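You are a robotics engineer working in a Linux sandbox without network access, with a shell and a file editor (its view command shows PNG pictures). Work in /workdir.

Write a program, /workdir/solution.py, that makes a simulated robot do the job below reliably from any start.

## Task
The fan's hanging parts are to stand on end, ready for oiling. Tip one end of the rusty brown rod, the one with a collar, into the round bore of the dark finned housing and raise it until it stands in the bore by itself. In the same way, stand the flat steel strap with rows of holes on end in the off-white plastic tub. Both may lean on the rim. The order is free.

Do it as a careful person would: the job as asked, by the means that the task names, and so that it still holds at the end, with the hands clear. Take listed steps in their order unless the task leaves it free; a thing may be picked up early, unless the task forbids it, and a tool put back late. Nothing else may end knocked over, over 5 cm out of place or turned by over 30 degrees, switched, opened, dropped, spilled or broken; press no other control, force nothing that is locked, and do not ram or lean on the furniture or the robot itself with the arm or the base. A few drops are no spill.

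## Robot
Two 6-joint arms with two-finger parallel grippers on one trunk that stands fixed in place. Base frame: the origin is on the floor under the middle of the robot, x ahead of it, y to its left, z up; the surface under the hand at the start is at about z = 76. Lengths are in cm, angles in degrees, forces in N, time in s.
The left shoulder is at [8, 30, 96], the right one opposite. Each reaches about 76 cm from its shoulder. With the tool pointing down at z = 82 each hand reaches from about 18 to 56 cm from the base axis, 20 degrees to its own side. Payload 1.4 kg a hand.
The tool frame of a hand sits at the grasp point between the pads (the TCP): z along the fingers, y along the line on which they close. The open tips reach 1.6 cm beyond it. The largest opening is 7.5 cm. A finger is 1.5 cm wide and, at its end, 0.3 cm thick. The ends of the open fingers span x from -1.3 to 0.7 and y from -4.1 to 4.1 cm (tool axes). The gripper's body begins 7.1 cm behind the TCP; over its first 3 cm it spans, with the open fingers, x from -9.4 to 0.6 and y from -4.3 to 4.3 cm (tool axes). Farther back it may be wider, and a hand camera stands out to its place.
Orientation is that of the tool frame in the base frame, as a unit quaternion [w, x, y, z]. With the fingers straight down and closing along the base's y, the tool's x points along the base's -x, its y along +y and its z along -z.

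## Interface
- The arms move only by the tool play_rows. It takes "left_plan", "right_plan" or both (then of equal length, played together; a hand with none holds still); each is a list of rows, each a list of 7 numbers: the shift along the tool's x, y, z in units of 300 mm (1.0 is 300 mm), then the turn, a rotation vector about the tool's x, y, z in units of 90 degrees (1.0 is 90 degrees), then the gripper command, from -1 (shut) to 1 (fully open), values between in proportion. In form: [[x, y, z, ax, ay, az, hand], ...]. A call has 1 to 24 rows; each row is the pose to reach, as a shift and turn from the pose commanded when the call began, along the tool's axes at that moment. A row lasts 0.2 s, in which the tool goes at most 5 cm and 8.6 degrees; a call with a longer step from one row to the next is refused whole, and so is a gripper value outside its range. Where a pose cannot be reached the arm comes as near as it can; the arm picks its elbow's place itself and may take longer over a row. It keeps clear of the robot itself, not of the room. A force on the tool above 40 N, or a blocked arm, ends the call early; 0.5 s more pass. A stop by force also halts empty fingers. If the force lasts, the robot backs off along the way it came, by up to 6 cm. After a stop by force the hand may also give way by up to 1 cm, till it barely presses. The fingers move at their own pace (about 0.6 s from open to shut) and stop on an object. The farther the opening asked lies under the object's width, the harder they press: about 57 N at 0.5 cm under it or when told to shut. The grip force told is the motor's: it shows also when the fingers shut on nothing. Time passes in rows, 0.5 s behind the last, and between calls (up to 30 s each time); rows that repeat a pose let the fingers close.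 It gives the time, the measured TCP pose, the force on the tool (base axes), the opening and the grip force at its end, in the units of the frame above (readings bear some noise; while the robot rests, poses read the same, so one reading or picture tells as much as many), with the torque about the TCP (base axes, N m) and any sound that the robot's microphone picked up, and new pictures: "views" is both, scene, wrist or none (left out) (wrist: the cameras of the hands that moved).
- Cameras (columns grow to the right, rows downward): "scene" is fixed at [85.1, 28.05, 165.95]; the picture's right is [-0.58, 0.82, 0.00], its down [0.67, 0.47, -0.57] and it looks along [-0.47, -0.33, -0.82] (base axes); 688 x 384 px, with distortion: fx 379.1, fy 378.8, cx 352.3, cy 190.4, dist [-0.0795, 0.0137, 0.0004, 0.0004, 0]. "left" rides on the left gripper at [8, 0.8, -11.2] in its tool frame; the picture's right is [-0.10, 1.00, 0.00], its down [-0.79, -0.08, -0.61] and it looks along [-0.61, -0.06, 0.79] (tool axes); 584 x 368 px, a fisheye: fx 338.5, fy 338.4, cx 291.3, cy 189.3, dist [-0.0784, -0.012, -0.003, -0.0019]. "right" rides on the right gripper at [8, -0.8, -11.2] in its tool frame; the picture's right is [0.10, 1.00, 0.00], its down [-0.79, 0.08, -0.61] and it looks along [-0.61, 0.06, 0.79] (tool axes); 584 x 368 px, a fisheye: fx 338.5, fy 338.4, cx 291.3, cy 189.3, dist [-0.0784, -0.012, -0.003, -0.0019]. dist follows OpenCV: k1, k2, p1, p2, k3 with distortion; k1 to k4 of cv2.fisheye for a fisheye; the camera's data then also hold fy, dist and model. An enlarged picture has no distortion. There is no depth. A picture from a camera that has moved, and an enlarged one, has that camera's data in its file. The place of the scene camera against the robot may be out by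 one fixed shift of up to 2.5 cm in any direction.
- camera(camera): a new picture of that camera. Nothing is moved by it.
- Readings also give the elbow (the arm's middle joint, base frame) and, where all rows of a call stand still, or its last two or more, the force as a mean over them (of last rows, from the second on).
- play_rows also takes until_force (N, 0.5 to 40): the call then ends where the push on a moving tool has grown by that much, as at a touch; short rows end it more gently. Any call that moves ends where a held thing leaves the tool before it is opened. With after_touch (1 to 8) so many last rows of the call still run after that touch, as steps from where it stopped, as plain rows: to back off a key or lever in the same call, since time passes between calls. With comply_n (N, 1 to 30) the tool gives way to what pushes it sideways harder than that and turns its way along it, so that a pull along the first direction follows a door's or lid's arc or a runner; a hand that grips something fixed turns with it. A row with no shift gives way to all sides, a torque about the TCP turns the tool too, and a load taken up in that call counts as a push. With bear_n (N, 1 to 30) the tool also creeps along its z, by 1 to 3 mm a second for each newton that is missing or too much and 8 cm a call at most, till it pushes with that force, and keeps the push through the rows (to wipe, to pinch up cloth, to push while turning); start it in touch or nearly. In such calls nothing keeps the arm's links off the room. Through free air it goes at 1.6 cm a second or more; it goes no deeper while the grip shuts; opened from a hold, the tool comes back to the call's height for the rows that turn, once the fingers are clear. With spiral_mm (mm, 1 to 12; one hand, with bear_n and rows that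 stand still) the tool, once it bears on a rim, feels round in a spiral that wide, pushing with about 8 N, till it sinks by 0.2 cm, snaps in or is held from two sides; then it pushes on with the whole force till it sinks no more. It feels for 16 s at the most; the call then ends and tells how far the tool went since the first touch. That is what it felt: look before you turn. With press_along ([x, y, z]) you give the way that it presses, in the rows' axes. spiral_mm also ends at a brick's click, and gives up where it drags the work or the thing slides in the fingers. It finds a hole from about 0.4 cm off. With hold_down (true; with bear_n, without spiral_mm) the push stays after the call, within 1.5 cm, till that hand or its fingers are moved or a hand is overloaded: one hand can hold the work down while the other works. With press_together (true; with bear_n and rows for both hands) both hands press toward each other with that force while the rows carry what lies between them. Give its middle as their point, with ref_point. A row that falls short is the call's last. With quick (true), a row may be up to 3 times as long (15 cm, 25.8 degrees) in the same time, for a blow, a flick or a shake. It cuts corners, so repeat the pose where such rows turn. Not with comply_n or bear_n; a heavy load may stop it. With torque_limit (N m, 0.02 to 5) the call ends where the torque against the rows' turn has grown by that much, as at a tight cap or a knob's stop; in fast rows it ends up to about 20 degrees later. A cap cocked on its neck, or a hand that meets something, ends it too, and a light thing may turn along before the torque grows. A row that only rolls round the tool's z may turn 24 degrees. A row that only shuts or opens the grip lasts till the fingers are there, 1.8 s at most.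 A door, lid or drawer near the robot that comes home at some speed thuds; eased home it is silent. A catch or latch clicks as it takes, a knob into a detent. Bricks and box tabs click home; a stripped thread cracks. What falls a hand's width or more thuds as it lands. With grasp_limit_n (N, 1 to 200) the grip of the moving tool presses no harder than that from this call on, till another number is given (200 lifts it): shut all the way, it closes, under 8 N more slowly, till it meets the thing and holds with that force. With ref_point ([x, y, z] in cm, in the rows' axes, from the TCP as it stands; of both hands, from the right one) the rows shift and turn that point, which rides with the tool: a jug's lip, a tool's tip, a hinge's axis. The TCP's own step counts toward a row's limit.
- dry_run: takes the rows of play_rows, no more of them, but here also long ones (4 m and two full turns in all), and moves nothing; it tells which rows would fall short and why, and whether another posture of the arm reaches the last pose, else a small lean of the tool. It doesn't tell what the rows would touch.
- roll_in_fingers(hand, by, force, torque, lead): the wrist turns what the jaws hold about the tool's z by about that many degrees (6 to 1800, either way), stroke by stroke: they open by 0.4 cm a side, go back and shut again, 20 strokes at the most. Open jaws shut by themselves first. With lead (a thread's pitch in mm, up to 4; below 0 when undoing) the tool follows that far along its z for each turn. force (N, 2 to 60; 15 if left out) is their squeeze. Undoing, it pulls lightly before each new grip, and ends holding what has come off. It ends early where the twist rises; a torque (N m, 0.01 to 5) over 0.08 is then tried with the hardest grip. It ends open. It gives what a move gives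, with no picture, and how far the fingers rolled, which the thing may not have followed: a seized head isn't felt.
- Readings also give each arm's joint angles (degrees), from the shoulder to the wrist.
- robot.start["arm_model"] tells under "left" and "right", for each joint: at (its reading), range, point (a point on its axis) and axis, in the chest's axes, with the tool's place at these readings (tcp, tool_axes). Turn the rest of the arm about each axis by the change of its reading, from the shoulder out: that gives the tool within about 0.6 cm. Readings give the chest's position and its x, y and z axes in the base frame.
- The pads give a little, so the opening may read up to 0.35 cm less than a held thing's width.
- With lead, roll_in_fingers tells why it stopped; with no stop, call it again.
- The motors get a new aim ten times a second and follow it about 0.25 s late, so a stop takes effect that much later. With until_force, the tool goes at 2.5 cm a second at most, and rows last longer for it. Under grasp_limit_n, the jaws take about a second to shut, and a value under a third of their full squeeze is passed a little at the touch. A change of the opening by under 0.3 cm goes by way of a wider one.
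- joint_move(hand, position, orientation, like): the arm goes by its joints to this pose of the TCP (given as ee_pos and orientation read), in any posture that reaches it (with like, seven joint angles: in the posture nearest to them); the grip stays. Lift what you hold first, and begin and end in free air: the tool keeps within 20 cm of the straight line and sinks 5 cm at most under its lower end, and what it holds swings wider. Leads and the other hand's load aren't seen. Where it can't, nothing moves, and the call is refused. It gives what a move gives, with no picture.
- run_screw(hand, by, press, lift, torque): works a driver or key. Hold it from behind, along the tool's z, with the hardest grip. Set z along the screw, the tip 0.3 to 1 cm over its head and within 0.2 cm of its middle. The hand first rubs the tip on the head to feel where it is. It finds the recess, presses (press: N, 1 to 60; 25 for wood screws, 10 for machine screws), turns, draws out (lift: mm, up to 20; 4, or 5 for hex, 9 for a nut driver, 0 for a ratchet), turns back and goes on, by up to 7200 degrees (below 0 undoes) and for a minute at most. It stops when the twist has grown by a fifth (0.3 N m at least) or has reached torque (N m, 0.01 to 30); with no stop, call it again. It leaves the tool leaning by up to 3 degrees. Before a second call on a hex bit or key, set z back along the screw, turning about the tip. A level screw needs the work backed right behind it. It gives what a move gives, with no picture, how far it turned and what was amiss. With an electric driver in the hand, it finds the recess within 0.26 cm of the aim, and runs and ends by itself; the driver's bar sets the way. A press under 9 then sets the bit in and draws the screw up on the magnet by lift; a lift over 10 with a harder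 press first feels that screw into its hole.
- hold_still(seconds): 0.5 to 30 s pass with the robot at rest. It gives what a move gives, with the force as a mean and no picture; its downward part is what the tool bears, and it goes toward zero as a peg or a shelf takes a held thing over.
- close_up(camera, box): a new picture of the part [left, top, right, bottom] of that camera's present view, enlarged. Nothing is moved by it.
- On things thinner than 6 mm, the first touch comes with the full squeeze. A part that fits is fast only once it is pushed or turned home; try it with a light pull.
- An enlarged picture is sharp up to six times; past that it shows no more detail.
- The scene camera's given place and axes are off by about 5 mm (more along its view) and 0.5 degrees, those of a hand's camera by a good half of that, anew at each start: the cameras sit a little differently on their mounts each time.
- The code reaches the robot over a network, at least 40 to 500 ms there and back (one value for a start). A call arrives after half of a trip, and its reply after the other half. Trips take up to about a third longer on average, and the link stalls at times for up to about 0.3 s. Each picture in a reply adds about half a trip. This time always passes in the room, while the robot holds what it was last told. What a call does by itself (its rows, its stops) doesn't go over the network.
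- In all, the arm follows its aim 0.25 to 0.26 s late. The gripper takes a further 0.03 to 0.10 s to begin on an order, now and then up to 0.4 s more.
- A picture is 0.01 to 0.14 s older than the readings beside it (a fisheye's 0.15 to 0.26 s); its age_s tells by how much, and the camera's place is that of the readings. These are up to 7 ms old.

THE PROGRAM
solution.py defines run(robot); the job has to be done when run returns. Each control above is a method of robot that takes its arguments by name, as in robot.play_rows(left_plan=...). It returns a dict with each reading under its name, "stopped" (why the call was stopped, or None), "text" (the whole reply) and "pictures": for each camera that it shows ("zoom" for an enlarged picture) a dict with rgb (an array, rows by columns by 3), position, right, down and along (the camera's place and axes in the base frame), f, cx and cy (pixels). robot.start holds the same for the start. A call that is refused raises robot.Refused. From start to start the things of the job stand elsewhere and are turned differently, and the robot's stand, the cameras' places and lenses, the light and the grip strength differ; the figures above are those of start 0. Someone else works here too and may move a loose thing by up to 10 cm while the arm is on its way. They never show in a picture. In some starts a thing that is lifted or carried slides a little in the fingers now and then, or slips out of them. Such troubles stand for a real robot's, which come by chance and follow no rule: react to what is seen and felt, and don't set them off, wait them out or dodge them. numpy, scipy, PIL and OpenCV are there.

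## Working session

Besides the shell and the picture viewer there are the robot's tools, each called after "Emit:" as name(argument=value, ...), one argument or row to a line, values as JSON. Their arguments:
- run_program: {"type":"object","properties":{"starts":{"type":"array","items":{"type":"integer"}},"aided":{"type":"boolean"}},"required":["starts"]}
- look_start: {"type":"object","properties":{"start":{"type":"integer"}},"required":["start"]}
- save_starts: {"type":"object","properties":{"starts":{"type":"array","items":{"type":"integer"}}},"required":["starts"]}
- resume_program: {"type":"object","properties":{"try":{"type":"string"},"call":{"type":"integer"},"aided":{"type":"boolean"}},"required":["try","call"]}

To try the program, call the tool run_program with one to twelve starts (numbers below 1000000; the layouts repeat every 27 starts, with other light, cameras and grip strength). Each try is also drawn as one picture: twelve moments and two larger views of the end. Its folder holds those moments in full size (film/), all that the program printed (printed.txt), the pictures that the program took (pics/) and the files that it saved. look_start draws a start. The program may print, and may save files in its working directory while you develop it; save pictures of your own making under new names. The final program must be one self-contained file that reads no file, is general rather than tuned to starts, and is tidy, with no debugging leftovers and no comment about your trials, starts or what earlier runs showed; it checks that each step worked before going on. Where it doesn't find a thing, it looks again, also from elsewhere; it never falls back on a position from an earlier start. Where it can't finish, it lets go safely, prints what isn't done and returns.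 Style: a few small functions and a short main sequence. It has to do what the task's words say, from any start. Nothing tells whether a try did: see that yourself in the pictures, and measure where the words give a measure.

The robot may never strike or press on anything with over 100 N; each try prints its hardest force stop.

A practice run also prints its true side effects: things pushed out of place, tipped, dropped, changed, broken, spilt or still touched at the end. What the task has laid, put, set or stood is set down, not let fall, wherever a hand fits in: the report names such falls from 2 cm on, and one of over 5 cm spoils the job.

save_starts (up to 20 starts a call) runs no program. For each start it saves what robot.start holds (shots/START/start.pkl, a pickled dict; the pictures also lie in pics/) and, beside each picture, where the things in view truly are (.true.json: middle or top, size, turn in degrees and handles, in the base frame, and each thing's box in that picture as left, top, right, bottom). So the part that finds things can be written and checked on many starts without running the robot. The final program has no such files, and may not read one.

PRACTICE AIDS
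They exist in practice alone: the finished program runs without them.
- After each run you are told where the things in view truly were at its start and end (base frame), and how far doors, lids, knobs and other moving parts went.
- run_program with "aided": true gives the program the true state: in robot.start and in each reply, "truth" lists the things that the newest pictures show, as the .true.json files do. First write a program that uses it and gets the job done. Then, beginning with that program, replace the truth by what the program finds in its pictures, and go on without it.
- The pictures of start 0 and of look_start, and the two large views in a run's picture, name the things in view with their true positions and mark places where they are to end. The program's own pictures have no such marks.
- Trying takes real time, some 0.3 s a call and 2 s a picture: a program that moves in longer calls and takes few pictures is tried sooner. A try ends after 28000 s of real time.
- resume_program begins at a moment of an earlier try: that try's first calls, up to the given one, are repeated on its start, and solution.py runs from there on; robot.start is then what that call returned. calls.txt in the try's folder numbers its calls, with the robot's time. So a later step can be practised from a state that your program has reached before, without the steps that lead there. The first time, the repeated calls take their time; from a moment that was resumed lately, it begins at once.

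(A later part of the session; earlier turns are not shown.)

```bash
cd /workdir; ls; ls src dev; cat src/p1_robot.py
```

```text
dev
mk.py
pics
runs
shots
solution.py
src
start0
tab.py
dev:
__pycache__
err0.pkl
err17.pkl
err25.pkl
exp.py
kin.py
lib.py
m1.py
m2.py
m3.py
m4.py
m5.py
m6.py
off.py
probe2.py
t1.py
tab2.py
v1.py
v10.py
v2.py
v3.py
v4.py
v5.py
v6.py
v7.py
v8.py
v9.py
work.py

src:
p1_robot.py
p2_view.py
p3_find.py
p4_world.py
p5_plan.py
"""Stand the rod in the finned housing and the slotted strap in the plastic tub.

Lengths are in cm and angles in degrees; a pose is a 4x4 matrix in the robot's base frame.
"""
import itertools
from dataclasses import dataclass

import cv2
import numpy as np
from scipy import ndimage
from scipy.optimize import least_squares
from scipy.spatial import KDTree
from scipy.spatial.distance import cdist
from scipy.spatial.transform import Rotation

TABLE = 76.0


class Trouble(Exception):
    """A step did not go as planned."""


# ---------------------------------------------------------------- geometry

inv = np.linalg.inv
norm = np.linalg.norm


def shift(x=0.0, y=0.0, z=0.0):
    offset = np.stack(np.broadcast_arrays(x, y, z), -1)
    pose = np.tile(np.eye(4), offset.shape[:-1] + (1, 1))
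    pose[..., :3, 3] = offset
    return pose


def spin(axis, degrees):
    angle = np.radians(degrees)
    i, j = {"x": (1, 2), "y": (2, 0), "z": (0, 1)}[axis]
    pose = np.tile(np.eye(4), np.shape(angle) + (1, 1))
    pose[..., i, i] = pose[..., j, j] = np.cos(angle)
    pose[..., j, i], pose[..., i, j] = np.sin(angle), -np.sin(angle)
    return pose


def to_pose(twist):
    """The pose that six numbers give: a shift and a rotation vector."""
    pose = shift(*twist[:3])
    pose[:3, :3] = Rotation.from_rotvec(twist[3:], degrees=True).as_matrix()
    return pose


def to_twist(pose):
    return np.r_[pose[:3, 3], Rotation.from_matrix(pose[:3, :3]).as_rotvec(degrees=True)]


def origin(pose):
    return pose[..., :3, 3]


def apply(pose, points):
    return points @ np.swapaxes(pose[..., :3, :3], -1, -2) + pose[..., None, :3, 3]


def grid(*axes):
    return np.stack(np.meshgrid(*axes, indexing="ij"), -1)


def box(xs, ys, zs, count=2):
    return grid(*(np.linspace(*span, count) for span in (xs, ys, zs))).reshape(-1, 3)


def circle(radius, count):
    angle = np.arange(count) * 2 * np.pi / count
    return radius * np.c_[np.cos(angle), np.sin(angle), 0 * angle]


# ---------------------------------------------------------------- the robot's build

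SIDE = {"left": 1, "right": -1}
UPPER_ARM, FOREARM, WRIST_LINK, KINK = 26.4, 25.2, 7.4, 13.77
WRIST = np.array([-4.37, 0.0, -16.64])
JOINT_LOW = np.array([-140, -88, 13.8, -88, -88, -118])
JOINT_HIGH = np.array([140, 118, 175, 88, 88, 118])
PLINTH = np.array([[-10, 16], [-44.5, 44.5], [80, 86]])
COLUMN = np.array([[-2.5, 2.5], [-2.5, 2.5], [86, 150]])
FINGERTIP = np.array([-0.3, 0.0, 1.6])
OPEN = 7.5


def arm_base(hand):
    return np.array([6.0, 30.0 * SIDE[hand], 96.0])


def links(hand, q):
    """Poses of shoulder, elbow, forearm's end, wrist and tool at the joint angles q."""
    q = np.moveaxis(np.asarray(q, float), -1, 0)
    shoulder = shift(*arm_base(hand)) @ spin("z", q[0]) @ shift(x=2) @ spin("y", q[1])
    elbow = shoulder @ shift(z=UPPER_ARM) @ spin("y", q[2] - KINK)
    forearm = elbow @ shift(z=FOREARM) @ spin("y", q[3] + KINK)
    wrist = forearm @ shift(z=WRIST_LINK)
    tool = wrist @ spin("x", -q[4]) @ spin("z", -q[5]) @ shift(*-WRIST)
    return shoulder, elbow, forearm, wrist, tool


def forward(hand, q):
    return links(hand, q)[-1]


def inverse(hand, tool):
    """Joint angles for a tool pose, and the room (about cm) left to the arm's limits."""
    x, y, z = np.moveaxis(origin(tool @ shift(*WRIST)) - arm_base(hand), -1, 0)
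    yaw = np.degrees(np.arctan2(y, x))
    turned = spin("z", -yaw) @ tool
    side = np.degrees(np.arcsin(np.clip(turned[..., 1, 2], -1, 1)))
    pitch = (np.degrees(np.arctan2(turned[..., 0, 2], turned[..., 2, 2])) + 45) % 360 - 45
    roll = np.degrees(np.arctan2(-turned[..., 1, 0], turned[..., 1, 1]))
    out = np.hypot(x, y) - 2 - WRIST_LINK * np.sin(np.radians(pitch))
    up = z - WRIST_LINK * np.cos(np.radians(pitch))
    span = np.hypot(out, up)
    bend = np.arccos(np.clip((span**2 - UPPER_ARM**2 - FOREARM**2) / (2 * UPPER_ARM * FOREARM), -1, 1))
    shoulder = np.degrees(np.arctan2(out, up) - np.arctan2(FOREARM * np.sin(bend), UPPER_ARM + FOREARM * np.cos(bend)))
    elbow = np.degrees(bend) + KINK
    q = np.stack([yaw, shoulder, elbow, pitch - shoulder - elbow, side, roll], -1)
    to_limits = np.minimum(q - JOINT_LOW, JOINT_HIGH - q).min(-1)
    return q, np.minimum(UPPER_ARM + FOREARM - span, to_limits / 4)


def hand_parts(width):
    """The fingers, body, motor, camera and camera stalk as convex point sets in the tool frame."""
    parts = []
    for side in (1, -1):
        tip = box((-1.2, 0.6), (side * width / 2, side * (width / 2 + 0.4)), (1.6, 1.6))
        root = box((-9.4, 0.6), (side * width / 2, side * (width / 2 + 2.7)), (-7.1, -7.1))
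        parts.append(np.concatenate([tip + (root - tip) * share for share in np.linspace(0, 1, 4)]))
    return parts + [box((-9.4, 0.6), (-4.4, 4.4), (-10.1, -7.1), 3), box((-7.9, -0.9), (-3.5, 3.5), (-20, -10), 3),
                    box((7.4, 11.2), (-2.5, 2.5), (-14.8, -11.2)), box((0, 7.4), (-1, 1), (-14.5, -12.5))]


def arm_parts(hand, q, width):
    """The whole arm as convex point sets in the base frame."""
    *joints, tool = links(hand, q)
    joints = [arm_base(hand) - (0, 0, 6)] + [origin(joint) for joint in joints]
    ball = np.concatenate([apply(spin("y", turn), circle(5, 8)) for turn in (0, 45, 90, 135)])
    limbs = [(np.linspace(a, b, 4)[:, None] + ball).reshape(-1, 3) for a, b in zip(joints, joints[1:])]
    return limbs + [apply(tool, part) for part in hand_parts(width)]


# ---------------------------------------------------------------- moving an arm

class Arm:
    """One arm. Goals are true poses: the joint errors that the cameras reveal are allowed for."""

    def __init__(self, robot, hand):
        self.robot, self.hand, self.reply = robot, hand, robot.start
        self.aim, self.aim_known = self.reading(), True
        self.opening = OPEN
        self.error = np.zeros(6)
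        self.load = None

    def reading(self):
        pose = shift(*self.reply[self.hand + "_ee_pos"])
        pose[:3, :3] = Rotation.from_quat(np.roll(self.reply[self.hand + "_orientation"], -1)).as_matrix()
        return pose

    def angles(self):
        return inverse(self.hand, self.reading())[0]

    def pose(self):
        return forward(self.hand, self.angles() + self.error)

    def width(self):
        return self.reply[self.hand + "_gripper_width"]

    def play(self, path, **options):
        for first in range(0, len(path), 24):
            part = path[first:first + 24]
            rows = [[*to_twist(inv(self.aim) @ pose) / np.repeat([30, 90], 3), 2 * self.opening / OPEN - 1] for pose in part]
            self.reply = self.robot.play_rows(**{self.hand + "_plan": np.array(rows).tolist()}, **options)
            if self.reply["stopped"]:
                self.aim, self.aim_known = self.reading(), False
                raise Trouble(f"the {self.hand} arm stopped: {self.reply['stopped']}")
            self.aim = part[-1]

    def grip(self, opening, force=200):
        self.opening = opening
        self.play([self.aim] * 7, grasp_limit_n=force)

    def move(self, goal):
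        """Go straight by what is missing between the hand and the goal."""
        twist = to_twist(inv(self.pose()) @ goal)
        count = int(max(norm(twist[:3]) / 1.5, norm(twist[3:]) / 4)) + 1
        self.play([self.aim @ to_pose(twist * n / count) for n in range(1, count + 1)])

    def settle(self, goal):
        """Move until the soft joints have really brought the hand to the goal."""
        for _ in range(6):
            twist = to_twist(inv(self.pose()) @ goal)
            if norm(twist[:3]) < 0.3 and norm(twist[3:]) < 1:
                break
            self.move(goal)

    def swing(self, *stations):
        """Go by the joints through the stations, easing in and out."""
        knots = np.array([inverse(self.hand, self.aim)[0]] + [q - self.error for q in stations])
        q = np.concatenate([np.linspace(a, b, 400) for a, b in zip(knots, knots[1:])])
        poses = forward(self.hand, q)
        steps = inv(poses[:-1]) @ poses[1:]
        turns = np.degrees(Rotation.from_matrix(steps[:, :3, :3]).magnitude())
        rows = np.cumsum(np.maximum(norm(origin(steps), axis=1) / 4, turns / 7)) * (1.5 if self.load else 1)
        ends = np.linspace(0, 1, int(1.25 * rows[-1]) + 3)[1:]
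        ends = (ends - 0.2 * np.sin(2 * np.pi * ends) / (2 * np.pi)) * rows[-1]
        self.play(list(poses[1:][np.searchsorted(rows, ends[:-1])]) + [poses[-1]] * 2)

    def sink(self, pose_at, height):
        """Follow poses of falling height, which should meet a floor at 0, until the hand is borne up. Returns the height."""
        pressed = -1.5
        while pressed < 1.2 and height > -2.5:
            step = 1.2 if height > 2 else 0.7
            goal = pose_at(height - step)
            self.move(goal)
            short = step * (self.pose()[2, 3] - goal[2, 3]) / (pose_at(height)[2, 3] - goal[2, 3])
            pressed = pressed + short if short > 0.6 * step else 0
            height -= step - short
        return height

    def restate_aim(self):
        """After a stop the commanded pose is known only roughly, so name it outright."""
        if not self.aim_known:
            quaternion = np.roll(Rotation.from_matrix(self.aim[:3, :3]).as_quat(), 1)
            self.reply = self.robot.joint_move(hand=self.hand, position=origin(self.aim).tolist(), orientation=quaternion.tolist(),
                                               like=self.reply[self.hand + "_joint angles"])
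            self.aim_known = True
```

```bash
cd /workdir; cat src/p2_view.py src/p3_find.py
```

```text
# ---------------------------------------------------------------- pictures

WORKSPACE = np.array([[-5.0, 100.0], [-90.0, 90.0]])


def plane(bounds, step, z):
    return grid(*(np.arange(low, high, step) for low, high in bounds), [z])[:, :, 0]


def square(half):
    return np.array([[-half, half]] * 2, float)


def blur(image, weight, sigma):
    """Gaussian mean of the image over the weighted pixels."""
    weight = weight.astype(np.float32)
    return cv2.GaussianBlur(image * weight, (0, 0), sigma) / (cv2.GaussianBlur(weight, (0, 0), sigma) + 1e-5)


class View:
    """A picture with its camera. Colours are relative to the bench top, and NaN where the robot is in the way."""

    def __init__(self, camera, picture, arms):
        self.camera, self.picture = camera, picture
        self.q = arms[camera].angles() if camera in arms else None
        self.given = shift(*picture["position"])
        self.given[:3, :3] = np.transpose([picture["right"], picture["down"], picture["along"]])
        self.pose = self.given
        self.colour = picture["rgb"].astype(np.float32)
        self.colour[self.hidden(arms)] = np.nan
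        seen = self.sample(plane(WORKSPACE, 1.0, TABLE)).reshape(-1, 3)
        seen = seen[np.isfinite(seen[:, 0])]
        seen = seen[np.argsort(seen.sum(1))] if len(seen) > 20 else np.full((20, 3), np.nan)
        self.colour /= np.median(seen[int(0.6 * len(seen)):int(0.95 * len(seen))], 0) + 1

    def project(self, points):
        """Pixels of points in the base frame; NaN for those far off the camera's axis."""
        x, y, z = np.tensordot(self.pose[:3, :3], points - origin(self.pose), (0, -1)).astype(np.float32)
        off_axis = np.hypot(x, y) + 1e-9
        angle = np.arctan2(off_axis, z)
        angle = np.where(angle < 1.3, angle, np.nan)
        lens = self.picture
        radius, terms = (angle, 4) if lens.get("model") == "fisheye" else (np.tan(angle), 2)
        bulge = np.polyval(np.float32([1, *lens.get("dist", ())[:terms]])[::-1], radius * radius)
        scale = lens["f"] * radius * bulge / off_axis
        return np.stack([x * scale + lens["cx"], y * scale + lens["cy"]], -1)

    def hidden(self, arms):
        """Mask of the pixels that show the robot or lie outside the lens's circle."""
        parts = [box(*PLINTH, 12), box(*COLUMN, 12)]
        for arm in arms.values():
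            parts += arm_parts(arm.hand, arm.angles(), arm.width())
        mask = np.zeros(self.colour.shape[:2], np.uint8)
        for part in parts:
            pixels = self.project(part)
            pixels = pixels[np.isfinite(pixels[:, 0])].astype(np.int32)
            if len(pixels) > 2 and norm(part.mean(0) - origin(self.pose)) > 5:
                cv2.fillConvexPoly(mask, cv2.convexHull(pixels), 1)
        if self.q is not None:
            rows, columns = np.indices(mask.shape)
            mask[np.hypot(columns - self.picture["cx"], rows - self.picture["cy"]) > 305] = 1
        return cv2.dilate(mask, np.ones((11, 11))) > 0

    def sample(self, points, image=None):
        """Colours seen along the lines of sight through a 2-D array of points."""
        pixels = np.nan_to_num(self.project(points), nan=-9).astype(np.float32)
        image = self.colour if image is None else image
        return cv2.remap(image, pixels, None, cv2.INTER_LINEAR, borderValue=(np.nan,) * 4)

    def bare(self):
        """1 where the picture shows the smooth, light bench top, 0 where something else, NaN where the robot."""
        grey = np.log(np.nan_to_num(self.colour.mean(-1)) + 0.1)
        smooth = np.abs(cv2.GaussianBlur(grey, (0, 0), 1) - cv2.GaussianBlur(grey, (0, 0), 3)) < 0.07
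        light = likeness(cv2.GaussianBlur(self.colour, (3, 3), 0), BENCH) > 0.5
        return cv2.morphologyEx(np.float32(smooth & light), cv2.MORPH_OPEN, np.ones((7, 7))) + 0 * self.colour[..., 0]

    def find_marks(self):
        """Scratches and stains of the bench top: their directions from the camera, and descriptors."""
        coarse = plane(WORKSPACE, 2.0, TABLE)
        near = coarse[np.isfinite(self.sample(coarse)[..., 0]) & (norm(coarse - origin(self.pose), axis=-1) < self.picture["f"] / 5)]
        self.rays, self.marks = np.zeros((0, 3)), np.zeros((0, 128), np.float32)
        if len(near) < 20:
            return
        points = plane(np.c_[near.min(0), near.max(0)][:2], 0.12, TABLE)
        grey = np.nan_to_num(self.sample(points).mean(-1))
        light = cv2.erode(np.uint8(grey > 0.55), np.ones((5, 5)))
        grey = np.log(grey + 0.1)
        detail = np.clip(128 + 1500.0 * light * (blur(grey, light, 1.2) - blur(grey, light, 10)), 0, 255)
        keys, marks = cv2.SIFT_create(2500, contrastThreshold=0.015).detectAndCompute(np.uint8(detail), light)
        if keys:
            places = points[0, 0] + 0.12 * np.array([(key.pt[1], key.pt[0], 0) for key in keys])
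            self.rays = apply(inv(self.pose), places)
            self.marks = np.sqrt(marks / marks.sum(1, keepdims=True))


def on_table(poses, rays):
    """Where rays, given in their cameras' frames, meet the bench top."""
    way = np.einsum("...ij,...j->...i", poses[..., :3, :3], rays)
    return (origin(poses) + way * (TABLE - poses[..., 2, 3:]) / way[..., 2:])[..., :2]


def common_marks(a, b, gate):
    """Pairs of rays along which two views see the same marks of the bench top, at most the gate apart."""
    if min(len(a.rays), len(b.rays)) < 20 or norm(origin(a.pose) - origin(b.pose)) < 4 * gate:
        return []
    at_a, at_b = on_table(a.pose, a.rays), on_table(b.pose, b.rays)
    shared = np.flatnonzero(KDTree(at_b).query(at_a)[0] < 2)
    apart = cdist(at_a[shared], at_b)
    alike = np.where(apart < 7, a.marks[shared] @ b.marks.T, 0)
    rows, j = np.arange(len(shared)), alike.argmax(1)
    first, alike[rows, j] = alike[rows, j], 0
    sure = (1 - first < 0.64 * (1 - alike.max(1))) & (apart[rows, j] < gate)
    i, j = shared[sure], j[sure]
    if len(set(j)) < 15:
        return []
    agree = cv2.findHomography(at_a[i], at_b[j], cv2.RANSAC, 0.3)[1].ravel() > 0
    i, j = i[agree], j[agree]
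    if len(set(j)) < 15 or abs(at_a[i].std(0).sum() / at_b[j].std(0).sum() - 1) > 0.15:
        return []
    return list(zip(a.rays[i], b.rays[j]))[::1 + len(i) // 30]


def adjust(views, matches):
    """Correct the cameras' poses so that matched marks coincide. Returns each arm's joint errors."""
    handheld = {hand: [n for n, view in enumerate(views) if view.camera == hand] for hand in SIDE}
    q = {hand: np.array([views[n].q for n in handheld[hand]]) for hand in SIDE}
    mounts = {hand: inv(forward(hand, q[hand])) @ [views[n].given for n in handheld[hand]] for hand in SIDE}
    scene = [n for n, view in enumerate(views) if view.camera == "scene"]
    first, second, rays_a, rays_b = (np.array([match[k] for match in matches]) for k in range(4))
    spread = np.array([[1.2] * 3 + [0.4] * 3] + [[0.2] * 3 + [0.25] * 3] * 2 + [[1.3] * 6] * 2 + [[0.4] * 6] * sum(map(len, q.values())))

    def unpack(x):
        x = x.reshape(-1, 6) * spread
        poses = np.array([view.given for view in views])
        poses[scene] = poses[scene] @ to_pose(x[0])
        own = dict(zip(SIDE, np.split(x[5:], [len(q["left"])])))
        for k, hand in enumerate(SIDE):
            poses[handheld[hand]] = forward(hand, q[hand] + x[3 + k] + own[hand]) @ mounts[hand] @ to_pose(x[1 + k])
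        return poses, {hand: (x[3 + k], own[hand][-1]) for k, hand in enumerate(SIDE)}

    def misfit(x):
        poses = unpack(x)[0]
        gaps = (on_table(poses[first], rays_a) - on_table(poses[second], rays_b)).ravel() / 0.2
        return np.r_[x, gaps / (1 + gaps**2) ** 0.25]

    x = np.zeros(spread.size)
    poses, errors = unpack(least_squares(misfit, x, method="lm", max_nfev=12 * len(x)).x if matches else x)
    for view, pose in zip(views, poses):
        view.pose = pose
    return errors


# ---------------------------------------------------------------- finding things

@dataclass(frozen=True)
class Thing:
    """A thing's outline (a rounded rectangle at height z) and its ranges of lightness, warmth and redness."""
    name: str
    half_length: float
    half_width: float
    rounding: float
    z: float
    colour: tuple
    floor: float = TABLE
    wall: float = 0.0

    def distance(self, points):
        """Signed distance from the outline, in the thing's own frame."""
        over = np.abs(points[..., :2]) - (self.half_length, self.half_width) + self.rounding
        return norm(np.maximum(over, 0), axis=-1) + np.minimum(over.max(-1), 0) - self.rounding


ROD = Thing("rod", 15.2, 1.2, 0, TABLE + 1.4, ((0.0, 0.55), (0.2, 0.8), (0.04, 0.2)))
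STRAP = Thing("strap", 7.0, 2.2, 0, TABLE + 0.4, ((0.2, 0.85), (0.05, 0.3), (-0.05, 0.04)))
HOUSING = Thing("housing", 5.0, 5.0, 5.0, TABLE + 13.5, ((-1, 0.32), (0.12, 0.7), (0.0, 0.15)), TABLE, 2.7)
TUB = Thing("tub", 5.2, 5.2, 5.2, TABLE + 8.7, ((0.15, 1.4), (0.08, 0.45), (-0.12, 0.015)), TABLE + 0.7, 0.3)
BENCH = ((0.6, 1.6), (-0.12, 0.22), (-0.06, 0.04))
VESSEL = {ROD: HOUSING, STRAP: TUB}


def tints(colour):
    red, green, blue = np.moveaxis(np.log(colour + 0.05), -1, 0)
    return colour.mean(-1), red - blue, (red + blue) / 2 - green


def likeness(colour, ranges):
    """1 for colours well within the ranges, 0 for those well outside."""
    within = [np.minimum(tint - low, high - tint) / soft for tint, (low, high), soft in zip(tints(colour), ranges, (0.12, 0.08, 0.025))]
    return np.clip(np.min(within, 0) + 0.5, 0, 1)


def evidence(views, thing, points, step, lowest):
    """Over a plane of points, averaged over the views: seen at all, the thing's colour, and the lie of edges."""
    normal = np.cross(points[1, 0] - points[0, 0], points[0, 1] - points[0, 0]) / step**2
    total = np.zeros((4,) + points.shape[:2], np.float32)
    for view in views:
        if np.isnan(view.sample(points[::6, ::6])).all():
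            continue
        sight = points - origin(view.pose)
        colour = view.sample(points)
        colour[(np.abs(sight @ normal) < 0.3 * norm(sight, axis=-1)) | (points[..., 2] < lowest)] = np.nan
        grey, warmth, _ = tints(colour)
        slopes = [np.gradient(cv2.GaussianBlur(tint, (5, 5), 0.18 / step), step) for tint in (np.log(grey + 0.1), 3 * warmth)]
        doubled = np.array([(dx + 1j * dy) ** 2 for dx, dy in slopes])
        edge = doubled.sum(0) / (np.abs(doubled).sum(0) + 0.04)
        total += np.nan_to_num([np.isfinite(grey), likeness(colour, thing.colour), edge.real, edge.imag])
    return total / np.maximum(total[0], 1)


def best_fit(views, thing, frame, bounds, step, turns, prior, lowest=0):
    """How well (1 at best) and where the outline fits best in the frame's plane. The prior scores places."""
    margin = step * np.ceil((thing.half_length + 2.5) / step)
    points = apply(frame, plane(bounds + (-margin, margin), step, 0))
    seen, like, edge_cos, edge_sin = evidence(views, thing, points, step, lowest)
    patch = plane(square(margin) + (0, step / 2), step, 0)
    inner = (slice(len(patch) // 2, -(len(patch) // 2)),) * 2
    bonus = prior(points[inner])
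    fits = []
    for turn in [0] if thing.rounding else turns:
        distance = thing.distance(apply(spin("z", -turn), patch))
        dx, dy = np.gradient(distance, step)
        inside, outside, rim = (k / k.sum() for k in (distance < -0.2, np.abs(distance - 1.5) < 0.7, np.exp(-(distance / 0.25) ** 2)))
        contrast = inside - (0.1 if thing.rounding else 0.5) * outside
        layers = [(seen, inside), (like, contrast), (edge_cos, rim * (dx**2 - dy**2)), (edge_sin, rim * 2 * dx * dy)]
        shown, filled, *edges = (cv2.filter2D(image, -1, kernel)[inner] for image, kernel in layers)
        score = (filled + (sum(edges) - shown) / 2) / (0.25 + 0.75 * shown) + bonus
        pose = frame @ spin("z", turn)
        pose[:3, 3] = points[inner].reshape(-1, 3)[score.argmax()]
        fits.append((score.max(), pose))
    return max(fits, key=lambda fit: fit[0])


def nearness(pose, weight):
    return lambda points: -weight * norm(points - origin(pose), axis=-1)


def find(views, thing, frame, bounds, prior):
    """The pose of a thing lying or standing on the bench, or None."""
    score, pose = best_fit(views, thing, frame, bounds, 0.35, np.arange(-90, 90, 4), prior)
    score, pose = best_fit(views, thing, pose, square(1.5), 0.12, np.arange(-4, 4.1), nearness(pose, 0.004))
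    return pose if score > 0.45 else None


def collar_first(views, pose):
    """The rod's pose with x toward its lighter, warmer collar."""
    spots = apply(pose, grid([-12.7, -7, 7, 12.7], np.linspace(-0.7, 0.7, 8), [0])[:, :, 0])
    votes = 0
    for view in views:
        grey, warmth, _ = tints(view.sample(spots).mean(1))
        glow = np.log(grey + 0.05) + 2 * warmth
        votes += np.nan_to_num(np.clip(glow[[0, 3]] - glow[[1, 2]] - 0.25, -0.3, 0.3)) @ (-1, 1)
    return pose if votes >= 0 else pose @ spin("z", 180)
```

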